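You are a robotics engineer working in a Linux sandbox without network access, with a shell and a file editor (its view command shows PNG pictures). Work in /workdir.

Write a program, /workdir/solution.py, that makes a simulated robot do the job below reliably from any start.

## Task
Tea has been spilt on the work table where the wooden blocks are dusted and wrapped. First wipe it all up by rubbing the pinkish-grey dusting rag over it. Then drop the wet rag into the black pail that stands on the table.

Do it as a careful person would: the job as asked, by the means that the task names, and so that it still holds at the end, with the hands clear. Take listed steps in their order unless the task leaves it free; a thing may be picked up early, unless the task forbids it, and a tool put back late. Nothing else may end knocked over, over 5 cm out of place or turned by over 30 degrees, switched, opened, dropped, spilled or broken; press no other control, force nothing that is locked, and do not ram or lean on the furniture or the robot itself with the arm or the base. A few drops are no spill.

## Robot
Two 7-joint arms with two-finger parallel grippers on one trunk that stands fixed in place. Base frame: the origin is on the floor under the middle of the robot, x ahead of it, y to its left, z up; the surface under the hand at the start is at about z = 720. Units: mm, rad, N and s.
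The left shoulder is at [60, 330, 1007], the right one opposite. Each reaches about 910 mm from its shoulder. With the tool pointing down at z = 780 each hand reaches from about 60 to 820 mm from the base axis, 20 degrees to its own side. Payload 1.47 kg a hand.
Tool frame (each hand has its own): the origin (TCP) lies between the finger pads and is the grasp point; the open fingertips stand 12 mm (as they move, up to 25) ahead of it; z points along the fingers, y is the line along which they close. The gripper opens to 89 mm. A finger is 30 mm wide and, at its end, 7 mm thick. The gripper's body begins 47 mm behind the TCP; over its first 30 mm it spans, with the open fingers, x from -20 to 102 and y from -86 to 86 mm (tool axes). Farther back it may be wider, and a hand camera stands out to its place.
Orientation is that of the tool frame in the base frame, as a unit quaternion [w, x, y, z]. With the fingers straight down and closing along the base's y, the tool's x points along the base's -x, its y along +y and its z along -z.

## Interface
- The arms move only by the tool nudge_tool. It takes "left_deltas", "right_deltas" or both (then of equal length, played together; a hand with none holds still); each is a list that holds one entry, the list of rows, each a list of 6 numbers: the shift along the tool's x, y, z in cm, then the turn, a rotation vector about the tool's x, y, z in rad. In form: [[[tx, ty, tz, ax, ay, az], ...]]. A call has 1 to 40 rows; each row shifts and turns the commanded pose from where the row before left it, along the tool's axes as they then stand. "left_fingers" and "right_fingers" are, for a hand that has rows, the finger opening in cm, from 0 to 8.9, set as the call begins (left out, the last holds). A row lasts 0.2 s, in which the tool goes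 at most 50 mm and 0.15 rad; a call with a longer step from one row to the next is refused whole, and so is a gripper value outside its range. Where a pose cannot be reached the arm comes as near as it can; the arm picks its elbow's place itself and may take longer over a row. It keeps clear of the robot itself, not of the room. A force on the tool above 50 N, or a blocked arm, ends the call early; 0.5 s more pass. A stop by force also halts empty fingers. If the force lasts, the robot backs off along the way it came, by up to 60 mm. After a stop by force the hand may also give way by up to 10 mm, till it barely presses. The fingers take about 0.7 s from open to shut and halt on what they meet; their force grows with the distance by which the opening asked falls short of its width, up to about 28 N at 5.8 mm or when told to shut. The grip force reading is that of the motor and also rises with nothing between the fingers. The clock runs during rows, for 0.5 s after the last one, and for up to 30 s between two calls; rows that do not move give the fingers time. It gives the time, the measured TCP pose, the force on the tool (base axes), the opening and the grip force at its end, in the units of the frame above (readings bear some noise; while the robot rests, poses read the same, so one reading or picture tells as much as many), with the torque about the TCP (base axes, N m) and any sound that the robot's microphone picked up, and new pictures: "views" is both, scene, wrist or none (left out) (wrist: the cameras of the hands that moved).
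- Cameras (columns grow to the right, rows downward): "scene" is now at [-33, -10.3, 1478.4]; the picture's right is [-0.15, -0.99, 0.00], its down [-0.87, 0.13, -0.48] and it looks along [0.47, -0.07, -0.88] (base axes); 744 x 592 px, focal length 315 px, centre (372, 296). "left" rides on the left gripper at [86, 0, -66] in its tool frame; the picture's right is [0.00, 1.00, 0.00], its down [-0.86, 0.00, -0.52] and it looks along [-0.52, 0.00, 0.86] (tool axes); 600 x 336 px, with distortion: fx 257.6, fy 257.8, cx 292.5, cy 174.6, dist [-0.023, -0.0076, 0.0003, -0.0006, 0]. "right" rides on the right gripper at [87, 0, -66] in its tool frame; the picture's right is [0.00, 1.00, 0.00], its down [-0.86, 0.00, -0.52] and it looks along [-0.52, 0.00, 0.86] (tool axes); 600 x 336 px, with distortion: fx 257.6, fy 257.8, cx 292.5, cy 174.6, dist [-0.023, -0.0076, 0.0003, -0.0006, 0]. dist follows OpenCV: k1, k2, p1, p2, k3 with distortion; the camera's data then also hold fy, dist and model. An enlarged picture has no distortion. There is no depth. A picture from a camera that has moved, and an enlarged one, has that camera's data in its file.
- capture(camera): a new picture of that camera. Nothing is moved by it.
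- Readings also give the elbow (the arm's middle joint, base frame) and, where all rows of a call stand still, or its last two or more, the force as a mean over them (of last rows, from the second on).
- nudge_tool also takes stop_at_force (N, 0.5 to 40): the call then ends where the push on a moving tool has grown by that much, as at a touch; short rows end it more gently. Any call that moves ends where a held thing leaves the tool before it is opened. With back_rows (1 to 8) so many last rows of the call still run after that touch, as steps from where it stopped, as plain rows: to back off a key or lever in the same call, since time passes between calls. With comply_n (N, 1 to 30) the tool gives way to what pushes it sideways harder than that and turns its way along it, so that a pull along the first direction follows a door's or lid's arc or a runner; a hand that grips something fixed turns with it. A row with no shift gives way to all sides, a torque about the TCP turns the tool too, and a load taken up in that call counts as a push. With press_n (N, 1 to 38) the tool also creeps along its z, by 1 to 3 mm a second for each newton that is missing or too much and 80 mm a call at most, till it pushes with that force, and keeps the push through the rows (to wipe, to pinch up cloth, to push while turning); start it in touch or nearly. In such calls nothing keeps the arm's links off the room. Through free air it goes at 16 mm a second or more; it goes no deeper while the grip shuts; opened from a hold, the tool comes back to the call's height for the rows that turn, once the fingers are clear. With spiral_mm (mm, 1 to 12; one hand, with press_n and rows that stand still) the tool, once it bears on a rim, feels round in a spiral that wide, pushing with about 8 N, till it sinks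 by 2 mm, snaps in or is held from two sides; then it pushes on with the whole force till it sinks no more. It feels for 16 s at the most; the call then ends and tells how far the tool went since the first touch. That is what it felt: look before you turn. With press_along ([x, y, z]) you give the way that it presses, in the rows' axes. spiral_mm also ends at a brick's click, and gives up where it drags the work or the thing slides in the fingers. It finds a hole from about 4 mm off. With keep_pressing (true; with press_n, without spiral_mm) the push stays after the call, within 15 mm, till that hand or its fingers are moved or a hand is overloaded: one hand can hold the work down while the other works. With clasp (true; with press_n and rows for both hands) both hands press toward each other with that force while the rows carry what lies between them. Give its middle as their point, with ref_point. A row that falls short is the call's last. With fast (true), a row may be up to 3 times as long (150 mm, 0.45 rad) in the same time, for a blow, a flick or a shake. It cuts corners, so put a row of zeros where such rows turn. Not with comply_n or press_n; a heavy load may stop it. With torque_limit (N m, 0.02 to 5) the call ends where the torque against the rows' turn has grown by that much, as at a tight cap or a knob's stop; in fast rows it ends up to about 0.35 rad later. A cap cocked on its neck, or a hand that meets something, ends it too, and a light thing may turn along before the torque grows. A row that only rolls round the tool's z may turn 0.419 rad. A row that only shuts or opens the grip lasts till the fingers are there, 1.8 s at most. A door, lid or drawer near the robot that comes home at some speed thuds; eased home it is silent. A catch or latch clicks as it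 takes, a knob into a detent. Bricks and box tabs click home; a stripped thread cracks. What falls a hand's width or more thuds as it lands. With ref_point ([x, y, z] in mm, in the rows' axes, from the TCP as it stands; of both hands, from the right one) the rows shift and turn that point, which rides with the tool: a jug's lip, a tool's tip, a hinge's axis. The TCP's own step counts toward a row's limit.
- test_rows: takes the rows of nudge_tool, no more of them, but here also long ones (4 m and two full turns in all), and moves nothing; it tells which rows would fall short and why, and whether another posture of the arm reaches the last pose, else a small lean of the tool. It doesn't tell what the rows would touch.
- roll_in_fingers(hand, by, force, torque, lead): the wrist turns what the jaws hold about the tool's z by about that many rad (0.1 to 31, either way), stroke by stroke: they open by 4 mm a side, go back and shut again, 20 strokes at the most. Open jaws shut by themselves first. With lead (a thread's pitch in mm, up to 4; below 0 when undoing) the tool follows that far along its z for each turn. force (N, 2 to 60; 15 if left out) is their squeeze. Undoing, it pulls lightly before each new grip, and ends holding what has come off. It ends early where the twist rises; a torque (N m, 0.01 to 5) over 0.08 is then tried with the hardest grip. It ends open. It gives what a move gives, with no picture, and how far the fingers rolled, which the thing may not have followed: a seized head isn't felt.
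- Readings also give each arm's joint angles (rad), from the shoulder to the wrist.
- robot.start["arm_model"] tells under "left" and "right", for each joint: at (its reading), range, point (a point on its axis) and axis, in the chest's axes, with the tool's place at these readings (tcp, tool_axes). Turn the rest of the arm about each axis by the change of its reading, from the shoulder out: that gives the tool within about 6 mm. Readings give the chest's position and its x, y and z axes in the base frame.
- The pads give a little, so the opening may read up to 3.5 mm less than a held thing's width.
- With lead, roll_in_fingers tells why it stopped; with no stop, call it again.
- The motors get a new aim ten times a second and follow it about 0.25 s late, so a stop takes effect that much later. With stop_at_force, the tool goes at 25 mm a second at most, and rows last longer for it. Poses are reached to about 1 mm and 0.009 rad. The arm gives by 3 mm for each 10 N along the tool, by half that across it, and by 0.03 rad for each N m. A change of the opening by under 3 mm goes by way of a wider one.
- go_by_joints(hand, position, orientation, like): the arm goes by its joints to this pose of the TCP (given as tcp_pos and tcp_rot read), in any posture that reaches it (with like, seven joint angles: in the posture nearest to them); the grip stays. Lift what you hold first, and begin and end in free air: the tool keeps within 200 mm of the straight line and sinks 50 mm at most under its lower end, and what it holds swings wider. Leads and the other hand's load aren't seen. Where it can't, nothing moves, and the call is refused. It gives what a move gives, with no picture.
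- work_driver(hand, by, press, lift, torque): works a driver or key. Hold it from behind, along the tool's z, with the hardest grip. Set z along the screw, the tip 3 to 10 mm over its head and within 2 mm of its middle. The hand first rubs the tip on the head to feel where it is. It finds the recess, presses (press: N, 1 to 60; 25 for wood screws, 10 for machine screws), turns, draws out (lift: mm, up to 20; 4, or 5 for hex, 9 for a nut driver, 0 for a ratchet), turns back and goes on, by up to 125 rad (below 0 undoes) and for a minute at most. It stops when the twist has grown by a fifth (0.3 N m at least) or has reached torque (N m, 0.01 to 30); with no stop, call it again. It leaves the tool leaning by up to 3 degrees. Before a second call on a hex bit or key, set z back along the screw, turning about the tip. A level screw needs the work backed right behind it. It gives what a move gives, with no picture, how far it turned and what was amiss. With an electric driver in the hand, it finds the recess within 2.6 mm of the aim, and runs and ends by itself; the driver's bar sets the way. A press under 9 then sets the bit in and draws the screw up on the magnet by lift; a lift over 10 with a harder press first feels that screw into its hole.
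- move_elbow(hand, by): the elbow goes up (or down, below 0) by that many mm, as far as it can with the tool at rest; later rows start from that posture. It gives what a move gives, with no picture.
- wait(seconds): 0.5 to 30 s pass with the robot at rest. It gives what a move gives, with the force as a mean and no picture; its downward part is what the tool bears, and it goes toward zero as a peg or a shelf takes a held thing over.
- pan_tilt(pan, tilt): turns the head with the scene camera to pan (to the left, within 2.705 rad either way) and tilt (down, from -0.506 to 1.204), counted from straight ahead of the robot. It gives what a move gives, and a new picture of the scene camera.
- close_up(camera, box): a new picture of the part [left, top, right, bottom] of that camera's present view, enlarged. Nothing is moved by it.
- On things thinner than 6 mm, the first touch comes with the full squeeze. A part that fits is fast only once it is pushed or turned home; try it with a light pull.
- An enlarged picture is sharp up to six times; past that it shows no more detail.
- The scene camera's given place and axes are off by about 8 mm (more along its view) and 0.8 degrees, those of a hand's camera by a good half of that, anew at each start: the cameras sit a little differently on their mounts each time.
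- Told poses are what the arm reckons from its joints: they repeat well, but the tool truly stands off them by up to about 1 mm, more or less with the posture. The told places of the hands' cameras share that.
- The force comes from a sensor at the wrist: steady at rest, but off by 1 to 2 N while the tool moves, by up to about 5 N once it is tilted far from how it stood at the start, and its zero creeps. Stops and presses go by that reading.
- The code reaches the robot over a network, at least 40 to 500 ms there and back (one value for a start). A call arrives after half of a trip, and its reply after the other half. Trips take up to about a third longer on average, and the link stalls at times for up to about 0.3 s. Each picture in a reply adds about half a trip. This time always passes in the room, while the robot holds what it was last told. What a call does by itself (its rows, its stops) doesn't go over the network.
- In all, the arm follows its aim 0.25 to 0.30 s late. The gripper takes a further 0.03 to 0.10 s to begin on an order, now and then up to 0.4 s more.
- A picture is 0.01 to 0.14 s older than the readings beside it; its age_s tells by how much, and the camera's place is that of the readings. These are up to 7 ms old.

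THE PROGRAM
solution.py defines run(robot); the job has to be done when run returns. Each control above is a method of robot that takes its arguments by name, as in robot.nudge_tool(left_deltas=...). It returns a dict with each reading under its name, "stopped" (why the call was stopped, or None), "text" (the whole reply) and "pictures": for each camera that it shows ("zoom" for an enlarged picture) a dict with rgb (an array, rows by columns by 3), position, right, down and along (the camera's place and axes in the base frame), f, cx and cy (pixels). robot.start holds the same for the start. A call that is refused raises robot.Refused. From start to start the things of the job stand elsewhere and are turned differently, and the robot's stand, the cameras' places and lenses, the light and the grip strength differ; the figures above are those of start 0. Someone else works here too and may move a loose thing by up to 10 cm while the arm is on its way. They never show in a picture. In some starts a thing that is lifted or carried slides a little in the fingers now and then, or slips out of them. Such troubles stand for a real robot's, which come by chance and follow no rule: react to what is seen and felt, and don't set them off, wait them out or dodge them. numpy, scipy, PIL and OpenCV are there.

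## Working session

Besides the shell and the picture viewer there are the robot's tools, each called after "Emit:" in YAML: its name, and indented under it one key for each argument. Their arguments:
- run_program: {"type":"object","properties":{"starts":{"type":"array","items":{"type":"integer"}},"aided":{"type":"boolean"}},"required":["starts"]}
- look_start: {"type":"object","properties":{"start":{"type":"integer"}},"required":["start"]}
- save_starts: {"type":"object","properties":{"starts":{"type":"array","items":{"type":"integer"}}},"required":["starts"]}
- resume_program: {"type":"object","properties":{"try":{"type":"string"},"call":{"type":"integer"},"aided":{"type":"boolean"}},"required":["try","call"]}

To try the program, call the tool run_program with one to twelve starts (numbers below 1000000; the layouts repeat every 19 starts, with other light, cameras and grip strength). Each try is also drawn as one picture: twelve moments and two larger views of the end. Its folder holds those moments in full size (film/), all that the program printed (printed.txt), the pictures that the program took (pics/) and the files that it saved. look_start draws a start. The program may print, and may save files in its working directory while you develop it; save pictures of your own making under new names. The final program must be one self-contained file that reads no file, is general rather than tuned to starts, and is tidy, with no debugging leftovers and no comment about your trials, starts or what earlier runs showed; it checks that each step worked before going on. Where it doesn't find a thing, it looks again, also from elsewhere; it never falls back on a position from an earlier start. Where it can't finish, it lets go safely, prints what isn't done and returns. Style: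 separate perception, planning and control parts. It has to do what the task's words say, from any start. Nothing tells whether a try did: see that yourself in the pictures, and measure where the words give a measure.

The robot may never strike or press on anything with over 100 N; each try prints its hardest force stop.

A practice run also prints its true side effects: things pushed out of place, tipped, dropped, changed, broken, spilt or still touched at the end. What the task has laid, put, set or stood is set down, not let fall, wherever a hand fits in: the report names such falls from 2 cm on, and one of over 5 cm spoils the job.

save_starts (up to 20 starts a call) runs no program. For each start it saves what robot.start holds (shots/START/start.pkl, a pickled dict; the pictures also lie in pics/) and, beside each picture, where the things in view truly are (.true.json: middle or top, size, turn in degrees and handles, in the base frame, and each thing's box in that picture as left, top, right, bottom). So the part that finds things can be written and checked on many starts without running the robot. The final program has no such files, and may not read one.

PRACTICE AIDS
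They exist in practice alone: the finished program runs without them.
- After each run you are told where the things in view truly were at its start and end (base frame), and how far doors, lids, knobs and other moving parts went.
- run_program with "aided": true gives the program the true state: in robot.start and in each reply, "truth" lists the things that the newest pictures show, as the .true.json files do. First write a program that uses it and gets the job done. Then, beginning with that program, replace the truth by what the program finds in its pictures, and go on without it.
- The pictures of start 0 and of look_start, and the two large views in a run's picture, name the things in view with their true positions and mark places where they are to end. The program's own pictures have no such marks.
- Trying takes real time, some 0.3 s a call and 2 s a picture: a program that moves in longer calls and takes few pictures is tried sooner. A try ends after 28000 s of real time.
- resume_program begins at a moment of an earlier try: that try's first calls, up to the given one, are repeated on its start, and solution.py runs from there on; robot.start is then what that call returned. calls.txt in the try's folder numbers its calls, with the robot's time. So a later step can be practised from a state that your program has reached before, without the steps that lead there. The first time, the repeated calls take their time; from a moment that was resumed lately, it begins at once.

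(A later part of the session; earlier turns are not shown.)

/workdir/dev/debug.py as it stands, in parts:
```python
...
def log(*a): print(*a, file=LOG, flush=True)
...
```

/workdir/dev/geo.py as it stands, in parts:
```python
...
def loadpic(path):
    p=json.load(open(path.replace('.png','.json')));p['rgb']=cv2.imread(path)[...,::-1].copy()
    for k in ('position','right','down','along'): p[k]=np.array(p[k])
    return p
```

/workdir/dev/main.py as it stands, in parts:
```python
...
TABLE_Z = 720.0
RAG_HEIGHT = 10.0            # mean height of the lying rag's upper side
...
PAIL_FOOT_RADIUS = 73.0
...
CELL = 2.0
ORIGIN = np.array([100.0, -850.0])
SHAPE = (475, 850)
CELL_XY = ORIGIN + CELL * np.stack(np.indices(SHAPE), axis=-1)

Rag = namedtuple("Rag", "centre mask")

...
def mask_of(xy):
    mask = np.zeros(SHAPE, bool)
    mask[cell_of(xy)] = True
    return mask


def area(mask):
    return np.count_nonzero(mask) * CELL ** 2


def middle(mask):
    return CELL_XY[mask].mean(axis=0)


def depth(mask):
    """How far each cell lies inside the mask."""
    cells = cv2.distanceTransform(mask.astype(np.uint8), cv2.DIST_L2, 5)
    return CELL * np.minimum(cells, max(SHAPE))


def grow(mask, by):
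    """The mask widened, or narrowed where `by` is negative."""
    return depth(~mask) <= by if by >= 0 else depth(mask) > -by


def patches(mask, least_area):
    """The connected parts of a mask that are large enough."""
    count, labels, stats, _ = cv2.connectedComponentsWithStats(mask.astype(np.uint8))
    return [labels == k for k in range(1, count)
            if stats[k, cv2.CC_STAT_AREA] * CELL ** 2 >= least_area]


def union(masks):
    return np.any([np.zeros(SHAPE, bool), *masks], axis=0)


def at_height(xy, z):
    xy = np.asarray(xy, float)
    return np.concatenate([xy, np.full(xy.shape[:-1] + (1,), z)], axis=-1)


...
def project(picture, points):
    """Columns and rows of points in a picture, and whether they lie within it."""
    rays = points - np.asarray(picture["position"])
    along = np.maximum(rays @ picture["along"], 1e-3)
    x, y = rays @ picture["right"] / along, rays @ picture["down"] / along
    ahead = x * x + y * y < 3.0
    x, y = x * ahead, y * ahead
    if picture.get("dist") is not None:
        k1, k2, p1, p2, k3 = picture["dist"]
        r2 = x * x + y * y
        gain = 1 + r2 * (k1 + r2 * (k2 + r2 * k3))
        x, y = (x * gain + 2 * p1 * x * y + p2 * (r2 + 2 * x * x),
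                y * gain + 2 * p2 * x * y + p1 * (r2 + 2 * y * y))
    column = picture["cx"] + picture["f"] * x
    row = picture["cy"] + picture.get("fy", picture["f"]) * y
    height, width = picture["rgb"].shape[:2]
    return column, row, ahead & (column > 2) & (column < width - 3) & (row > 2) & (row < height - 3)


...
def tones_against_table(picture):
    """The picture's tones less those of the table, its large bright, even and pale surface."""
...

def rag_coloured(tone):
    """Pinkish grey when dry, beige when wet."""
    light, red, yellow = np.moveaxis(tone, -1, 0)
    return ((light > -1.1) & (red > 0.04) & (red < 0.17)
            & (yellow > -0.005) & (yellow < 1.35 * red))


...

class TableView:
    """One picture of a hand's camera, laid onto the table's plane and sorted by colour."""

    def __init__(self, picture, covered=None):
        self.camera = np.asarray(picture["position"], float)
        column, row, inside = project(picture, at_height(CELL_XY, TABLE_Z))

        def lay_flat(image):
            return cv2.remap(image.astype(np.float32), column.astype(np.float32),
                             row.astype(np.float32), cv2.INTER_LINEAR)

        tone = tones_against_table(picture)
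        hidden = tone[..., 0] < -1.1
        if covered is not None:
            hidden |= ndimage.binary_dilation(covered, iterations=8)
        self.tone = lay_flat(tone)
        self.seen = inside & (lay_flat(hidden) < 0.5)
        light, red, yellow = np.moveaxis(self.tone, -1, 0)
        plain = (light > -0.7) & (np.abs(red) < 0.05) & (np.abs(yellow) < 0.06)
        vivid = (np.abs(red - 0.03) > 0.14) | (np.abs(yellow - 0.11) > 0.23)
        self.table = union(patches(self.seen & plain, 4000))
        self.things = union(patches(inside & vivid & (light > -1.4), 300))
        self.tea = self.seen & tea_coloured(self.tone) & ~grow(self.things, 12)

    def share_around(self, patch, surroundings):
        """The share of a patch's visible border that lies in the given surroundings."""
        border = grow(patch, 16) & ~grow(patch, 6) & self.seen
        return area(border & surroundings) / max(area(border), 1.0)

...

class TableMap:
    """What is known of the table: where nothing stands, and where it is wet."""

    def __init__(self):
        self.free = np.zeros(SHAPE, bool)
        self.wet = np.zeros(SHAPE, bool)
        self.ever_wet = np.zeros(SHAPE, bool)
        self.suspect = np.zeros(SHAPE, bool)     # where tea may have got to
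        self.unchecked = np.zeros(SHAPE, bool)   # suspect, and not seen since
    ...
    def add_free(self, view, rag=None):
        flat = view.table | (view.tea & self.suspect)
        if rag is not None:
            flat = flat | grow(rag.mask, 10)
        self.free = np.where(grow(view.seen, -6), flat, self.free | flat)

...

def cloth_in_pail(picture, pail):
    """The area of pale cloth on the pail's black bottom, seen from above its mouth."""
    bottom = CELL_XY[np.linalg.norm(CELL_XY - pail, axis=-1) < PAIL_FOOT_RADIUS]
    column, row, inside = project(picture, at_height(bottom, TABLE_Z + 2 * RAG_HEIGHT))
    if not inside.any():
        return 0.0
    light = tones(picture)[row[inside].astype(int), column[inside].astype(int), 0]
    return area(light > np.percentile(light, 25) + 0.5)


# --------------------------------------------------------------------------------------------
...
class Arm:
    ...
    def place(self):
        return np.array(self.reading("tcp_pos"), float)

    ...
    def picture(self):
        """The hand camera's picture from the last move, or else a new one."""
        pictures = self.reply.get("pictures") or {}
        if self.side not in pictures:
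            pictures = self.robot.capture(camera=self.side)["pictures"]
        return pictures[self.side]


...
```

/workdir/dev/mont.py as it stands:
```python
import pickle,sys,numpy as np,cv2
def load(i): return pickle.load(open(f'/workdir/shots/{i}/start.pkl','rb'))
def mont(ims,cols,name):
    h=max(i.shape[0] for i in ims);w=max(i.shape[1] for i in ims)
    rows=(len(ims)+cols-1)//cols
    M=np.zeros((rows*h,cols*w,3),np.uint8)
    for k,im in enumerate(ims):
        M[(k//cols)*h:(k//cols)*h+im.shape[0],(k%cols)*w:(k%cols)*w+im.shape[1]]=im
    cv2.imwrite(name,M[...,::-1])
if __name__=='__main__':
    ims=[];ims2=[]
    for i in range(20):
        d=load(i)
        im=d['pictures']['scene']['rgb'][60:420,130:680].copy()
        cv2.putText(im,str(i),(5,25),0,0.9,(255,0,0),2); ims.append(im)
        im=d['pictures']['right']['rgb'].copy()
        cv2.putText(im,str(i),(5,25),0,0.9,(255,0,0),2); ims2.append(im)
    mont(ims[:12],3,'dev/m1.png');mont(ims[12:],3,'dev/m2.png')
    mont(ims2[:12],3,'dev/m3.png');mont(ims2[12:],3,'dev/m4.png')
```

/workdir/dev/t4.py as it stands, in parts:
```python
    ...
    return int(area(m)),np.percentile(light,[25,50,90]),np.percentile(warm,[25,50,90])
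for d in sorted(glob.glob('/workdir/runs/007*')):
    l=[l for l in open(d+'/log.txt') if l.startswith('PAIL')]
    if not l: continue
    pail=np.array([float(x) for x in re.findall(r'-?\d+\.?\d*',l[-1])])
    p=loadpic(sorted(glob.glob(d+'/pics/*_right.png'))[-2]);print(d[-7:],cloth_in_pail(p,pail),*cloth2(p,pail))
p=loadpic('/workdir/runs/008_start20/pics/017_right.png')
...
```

View /workdir/dev/o.png

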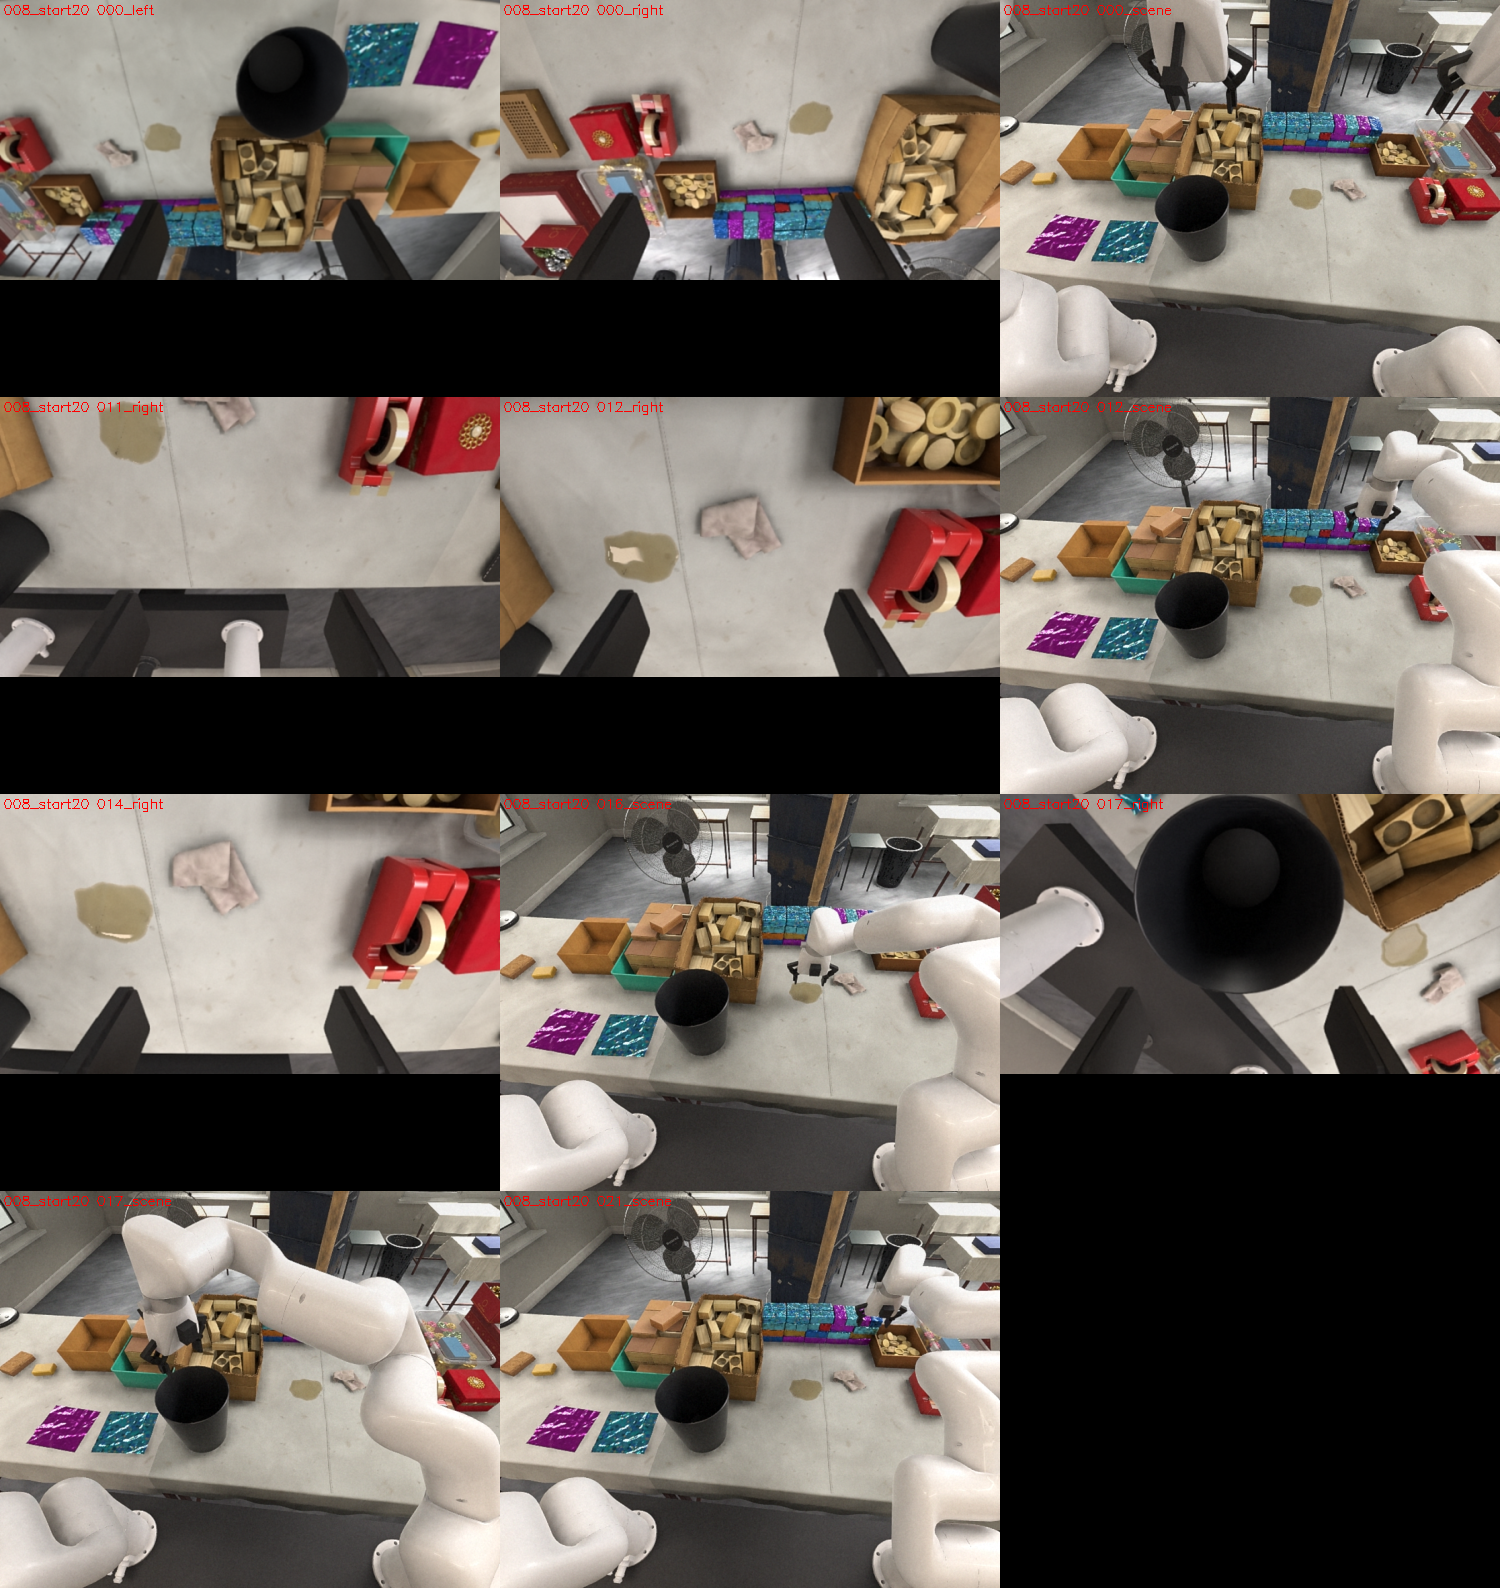

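```bash
cd /workdir/dev && cp main.py main_v1.py && python - <<'EOF'
s=open('main.py').read()
def rep(a,b,n=1):
    global s
    assert s.count(a)==n,(s.count(a),a)
    s=s.replace(a,b)
def between(a,b,new):
    global s
    i=s.index(a);j=s.index(b,i);s=s[:i]+new+s[j:]

between('def rag_coloured(tone):','class TableView:','''def tones_at(picture, xy, z):
    """The smoothed tones at those of the given places that lie within the picture."""
    column, row, inside = project(picture, at_height(xy, z))
    tone = cv2.GaussianBlur(tones_against_table(picture), (0, 0), 1.5)
    return tone[row[inside].astype(int), column[inside].astype(int)]


def rag_coloured(tone):
    """Pinkish grey when dry, beige when wet."""
    light, red, yellow = np.moveaxis(tone, -1, 0)
    return (light > DARK) & (red > 0.04) & (red < 0.17) & (yellow > -0.02) & (yellow < 1.55 * red)


def tea_coloured(tone):
    """Yellowish brown, from a puddle to a faint film or a lamp's glare on it."""
    light, red, yellow = np.moveaxis(tone, -1, 0)
    return ((light > -0.9) & (red > 0.01) & (red < 0.14)
            & (yellow > 0.05) & (yellow < 0.34) & (yellow > red))


def warm_coloured(tone):
    """Cloth or tea: a soaked rag may take on the colour of either."""
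    return rag_coloured(tone) | tea_coloured(tone)


def held_cloth(picture, fingertips):
    """The pixels of a hand's picture that show cloth hanging from its shut fingers."""
    cloth = warm_coloured(tones_against_table(picture)).astype(np.uint8)
    cloth = cv2.morphologyEx(cloth, cv2.MORPH_OPEN, np.ones((5, 5), np.uint8))
    _, labels = cv2.connectedComponents(cloth)
    column, row, _ = project(picture, fingertips)
    rows, columns = np.indices(labels.shape)
    at_fingers = np.hypot(columns - column, np.minimum(rows - row, 0)) < 70
    touching = np.unique(labels[at_fingers])
    return np.isin(labels, touching[touching > 0])


def rag_lies_at(picture, rag):
    """Whether a picture shows cloth on most of what it sees of the rag's known place."""
    tone = tones_at(picture, CELL_XY[rag.mask], TABLE_Z + RAG_HEIGHT)
    return area(warm_coloured(tone)) > 0.65 * area(tone[:, 0] > DARK)


''')
rep('Rag = namedtuple("Rag", "centre mask")','DARK = -1.1                  # lightness, against the table\'s, below which colours say nothing\n\nRag = namedtuple("Rag", "centre mask")')
rep('''CELL_XY = ORIGIN + CELL * np.stack(np.indices(SHAPE), axis=-1)

DARK''','''CELL_XY = ORIGIN + CELL * np.stack(np.indices(SHAPE), axis=-1)
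DARK''')
rep('hidden = tone[..., 0] < -1.1','hidden = tone[..., 0] < DARK')
between('    def share_around(self','class TableMap:','''    def border(self, patch):
        return grow(patch, 16) & ~grow(patch, 6) & self.seen

    def share_around(self, patch, surroundings):
        """The share of a patch's visible border that lies in the given surroundings."""
        border = self.border(patch)
        return area(border & surroundings) / max(area(border), 1.0)

    def find_spill(self):
        """The tea-coloured patches that lie on the bare table, or None."""
        cloth = rag_coloured(self.tone)
        spill = union(patch for patch in patches(grow(grow(self.tea, -3), 3), 150)
                      if self.share_around(filled(patch), self.table) > 0.5
                      and self.share_around(filled(patch), self.table | cloth) > 0.9
                      and area(patch & cloth) < 0.8 * area(patch))
        return filled(spill) if area(spill) > 500 else None

    def rag_likeness(self, patch):
        """How well a patch passes for the rag lying on the table, or in the tea; 0 if not at all."""
        light, red, _ = np.median(self.tone[patch], axis=0)
        if area(patch) > 30000 or depth(patch).max() < 10 or red < 0.055 or light > 0.05:
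            return 0.0
        bare = self.border(patch) & self.table
        if area(bare) > 500 and red < np.median(self.tone[bare][:, 1]) + 0.04:
            return 0.0
        share = self.share_around(patch, self.table | self.tea)
        return area(patch) * max(0.0, share - 0.6)

    def find_rag(self):
        """The rag-coloured patch that passes best for the rag, or None."""
        cloth = self.seen & rag_coloured(self.tone) & ~grow(self.things, 6)
        found = patches(grow(grow(grow(cloth, -3), 9), -6), 1000)
        scores = [self.rag_likeness(patch) for patch in found]
        if max(scores, default=0.0) == 0.0:
            return None
        best = filled(found[np.argmax(scores)])
        parallax = RAG_HEIGHT / (self.camera[2] - TABLE_Z) * (self.camera[:2] - middle(best))
        return Rag(middle(best) + parallax, mask_of(CELL_XY[best] + parallax))


''')
rep('''def union(masks):''','''def filled(mask):
    return ndimage.binary_fill_holes(mask)


def union(masks):''')
rep('flat = view.table | (view.tea & self.suspect)','flat = view.table | (warm_coloured(view.tone) & view.seen & ~view.things & self.suspect)')
between('def cloth_in_pail(','# -----','''def cloth_in_pail(picture, pail):
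    """The area of pale, warm cloth on the pail's black bottom, seen from above its mouth."""
    bottom = CELL_XY[np.linalg.norm(CELL_XY - pail, axis=-1) < PAIL_FOOT_RADIUS]
    light, red, yellow = tones_at(picture, bottom, TABLE_Z + 2 * RAG_HEIGHT).T
    if not len(light):
        return 0.0
    return area((light > np.median(light) + 0.2) & (red + yellow > 0.06))


''')
open('main.py','w').write(s)
EOF
time python t1.py
```

```text
8 right pail None [332. 179.]
20 right pail None [389. 216.]
24 scene pail [400. 157.] [385. 135.]
25 left spill [(array([ 604., -178.]), np.float64(10504.0)), (array([598., 840.]), np.float64(492.0))]
29 left pail None [325.  37.]
scene 39 0.6 11.2 22.7
left 39 0.7 4.4 11.4
right 38 0.4 6.5 17.8
all 40 0.5 4.8 12.0
rag 40 3.0 11.2 23.8
spill 40 9876.0 10447.2 10924.0
0.7163646221160889 0.43741321563720703
real	1m30.637s
user	1m19.737s
sys	0m11.567s
```

```bash
cd /workdir/dev && python - <<'EOF'
s=open('main.py').read()
def between(a,b,new):
    global s
    i=s.index(a);j=s.index(b,i);s=s[:i]+new+s[j:]
between('    def find_spill(self):','    def rag_likeness','''    def find_spill(self):
        """The largest tea-coloured patch on the bare table and those near it, or None."""
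        cloth = rag_coloured(self.tone)
        found = [patch for patch in patches(filled(grow(grow(self.tea, -3), 3)), 150)
                 if area(patch & self.tea & ~cloth) > 0.3 * area(patch)
                 and self.share_around(patch, self.table) > 0.5
                 and self.share_around(patch, self.table | cloth) > 0.9]
        if area(union(found)) < 500:
            return None
        near = grow(max(found, key=area), 150)
        return union(patch for patch in found if (patch & near).any())

''')
open('main.py','w').write(s)
EOF
cat > t5.py <<'EOF'
from main import *;from geo import loadpic;from mont import mont
import glob,os,re,sys
def tips(p):
    # camera -> tool
    r,d,a=p['right'],p['down'],p['along']
    z=-.52*d+.86*a;x=-.86*d-.52*a;z/=np.linalg.norm(z);x/=np.linalg.norm(x)
    return p['position']-87*x+(66+25)*z
ims=[]
for d in sorted(glob.glob('/workdir/runs/007*')):
    L=open(d+'/log.txt').read().split('\n')
    sp=[float(x) for x in re.findall(r'-?\d+\.?\d*',[l for l in L if l.startswith('SURVEY')][0])]
    fs=sorted(glob.glob(d+'/pics/*_right.png'))
    rag=TableView(loadpic(fs[1])).find_rag()
    o=[]
    for f in fs[2:4]:
        p=loadpic(f)
        for sh in ((0,0),(30,0),(-30,0),(0,30)):
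            m=mask_of(CELL_XY[rag.mask]+sh);tone=tones_at(p,CELL_XY[m],TABLE_Z+RAG_HEIGHT);o.append(round(float(area(warm_coloured(tone))/area(tone[:,0]>DARK)),2))
    w=[];h=[];last=None
    for f in fs[1:]:
        p=loadpic(f)
        if not(os.path.exists(f.replace('right','scene')) and p['position'][2]<1060): continue
        c=held_cloth(p,tips(p));v=TableView(p,c);sus=np.linalg.norm(CELL_XY-sp[:2],axis=-1)<230
        w.append(int(area(union(patches(v.tea&sus,12)))));h.append(int(c.sum()));last=(p,c)
        if len(w)>=8:break
    print(d[-7:],area(rag.mask),o,'wet',w,'held',h)
    if last:
        p,c=last;im=p['rgb'].copy();im[c&~ndimage.binary_erosion(c,iterations=2)]=(0,255,0);cv2.putText(im,d[-7:],(3,18),0,.6,(255,0,0));ims.append(cv2.resize(im,(450,252)))
mont(ims,3,'o.png')
EOF
time python t5.py
```

```text
start10 7804.0 [0.85, 0.56, 0.46, 0.56, 0.79, 0.51, 0.46, 0.53] wet [9576, 11828, 7108, 1444, 0, 0] held [5254, 4017, 3451, 3739, 3096, 3625]
start12 7972.0 [0.86, 0.52, 0.52, 0.57, 0.77, 0.45, 0.49, 0.49] wet [9932, 9956, 1648, 0, 0, 0] held [7221, 5882, 6053, 5253, 5298, 5894]
start13 8280.0 [0.9, 0.57, 0.52, 0.6, 0.89, 0.55, 0.47, 0.54] wet [10260, 11196, 2488, 348, 0, 0, 0, 0] held [8380, 6271, 5889, 5697, 5312, 5976, 5304, 5741]
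start14 8820.0 [0.92, 0.61, 0.52, 0.62, 0.93, 0.75, 0.49, 0.6] wet [10780, 13256, 4152, 76, 0, 0, 0, 0] held [7531, 7793, 7338, 6896, 6621, 9000, 7076, 11653]
start16 8628.0 [0.92, 0.59, 0.52, 0.63, 0.92, 0.79, 0.51, 0.63] wet [10456, 13000, 10868, 5788, 0, 0] held [7100, 6312, 5773, 5811, 5625, 5409]
start18 8148.0 [0.87, 0.52, 0.51, 0.56, 0.83, 0.55, 0.53, 0.53] wet [10072, 11656, 11824, 6652, 0, 0] held [7348, 5474, 5402, 5277, 5251, 5207]
_start2 8472.0 [0.92, 0.56, 0.53, 0.6, 0.92, 0.65, 0.51, 0.57] wet [10528, 12080, 8960, 1100, 0, 0, 0] held [8175, 6064, 6057, 5690, 5497, 5523, 5554]
start20 8844.0 [0.93, 0.61, 0.53, 0.64, 0.94, 0.76, 0.52, 0.64] wet [10672, 13316, 8104, 2072, 0, 0, 0, 0] held [8600, 7615, 7305, 7078, 7023, 6940, 6782, 6884]
_start4 8384.0 [0.91, 0.57, 0.52, 0.61, 0.9, 0.61, 0.51, 0.6] wet [10332, 11904, 3676, 1688, 0, 0, 0] held [7945, 5332, 5561, 5143, 4813, 4817, 5509]
_start7 8124.0 [0.89, 0.54, 0.5, 0.58, 0.88, 0.62, 0.51, 0.58] wet [10060, 11604, 7644, 3560, 0, 0] held [6163, 4988, 4352, 4458, 4627, 4185]
_start8 7868.0 [0.77, 0.53, 0.45, 0.5, 0.91, 0.62, 0.49, 0.55] wet [6132, 8564, 9904, 10924, 11248, 0, 2028, 2048] held [8859, 9149, 8891, 7479, 7375, 10729, 6127, 6076]
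_start9 8144.0 [0.89, 0.55, 0.51, 0.59, 0.87, 0.53, 0.49, 0.54] wet [] held []
real	0m12.668s
user	0m12.345s
sys	0m0.936s
```

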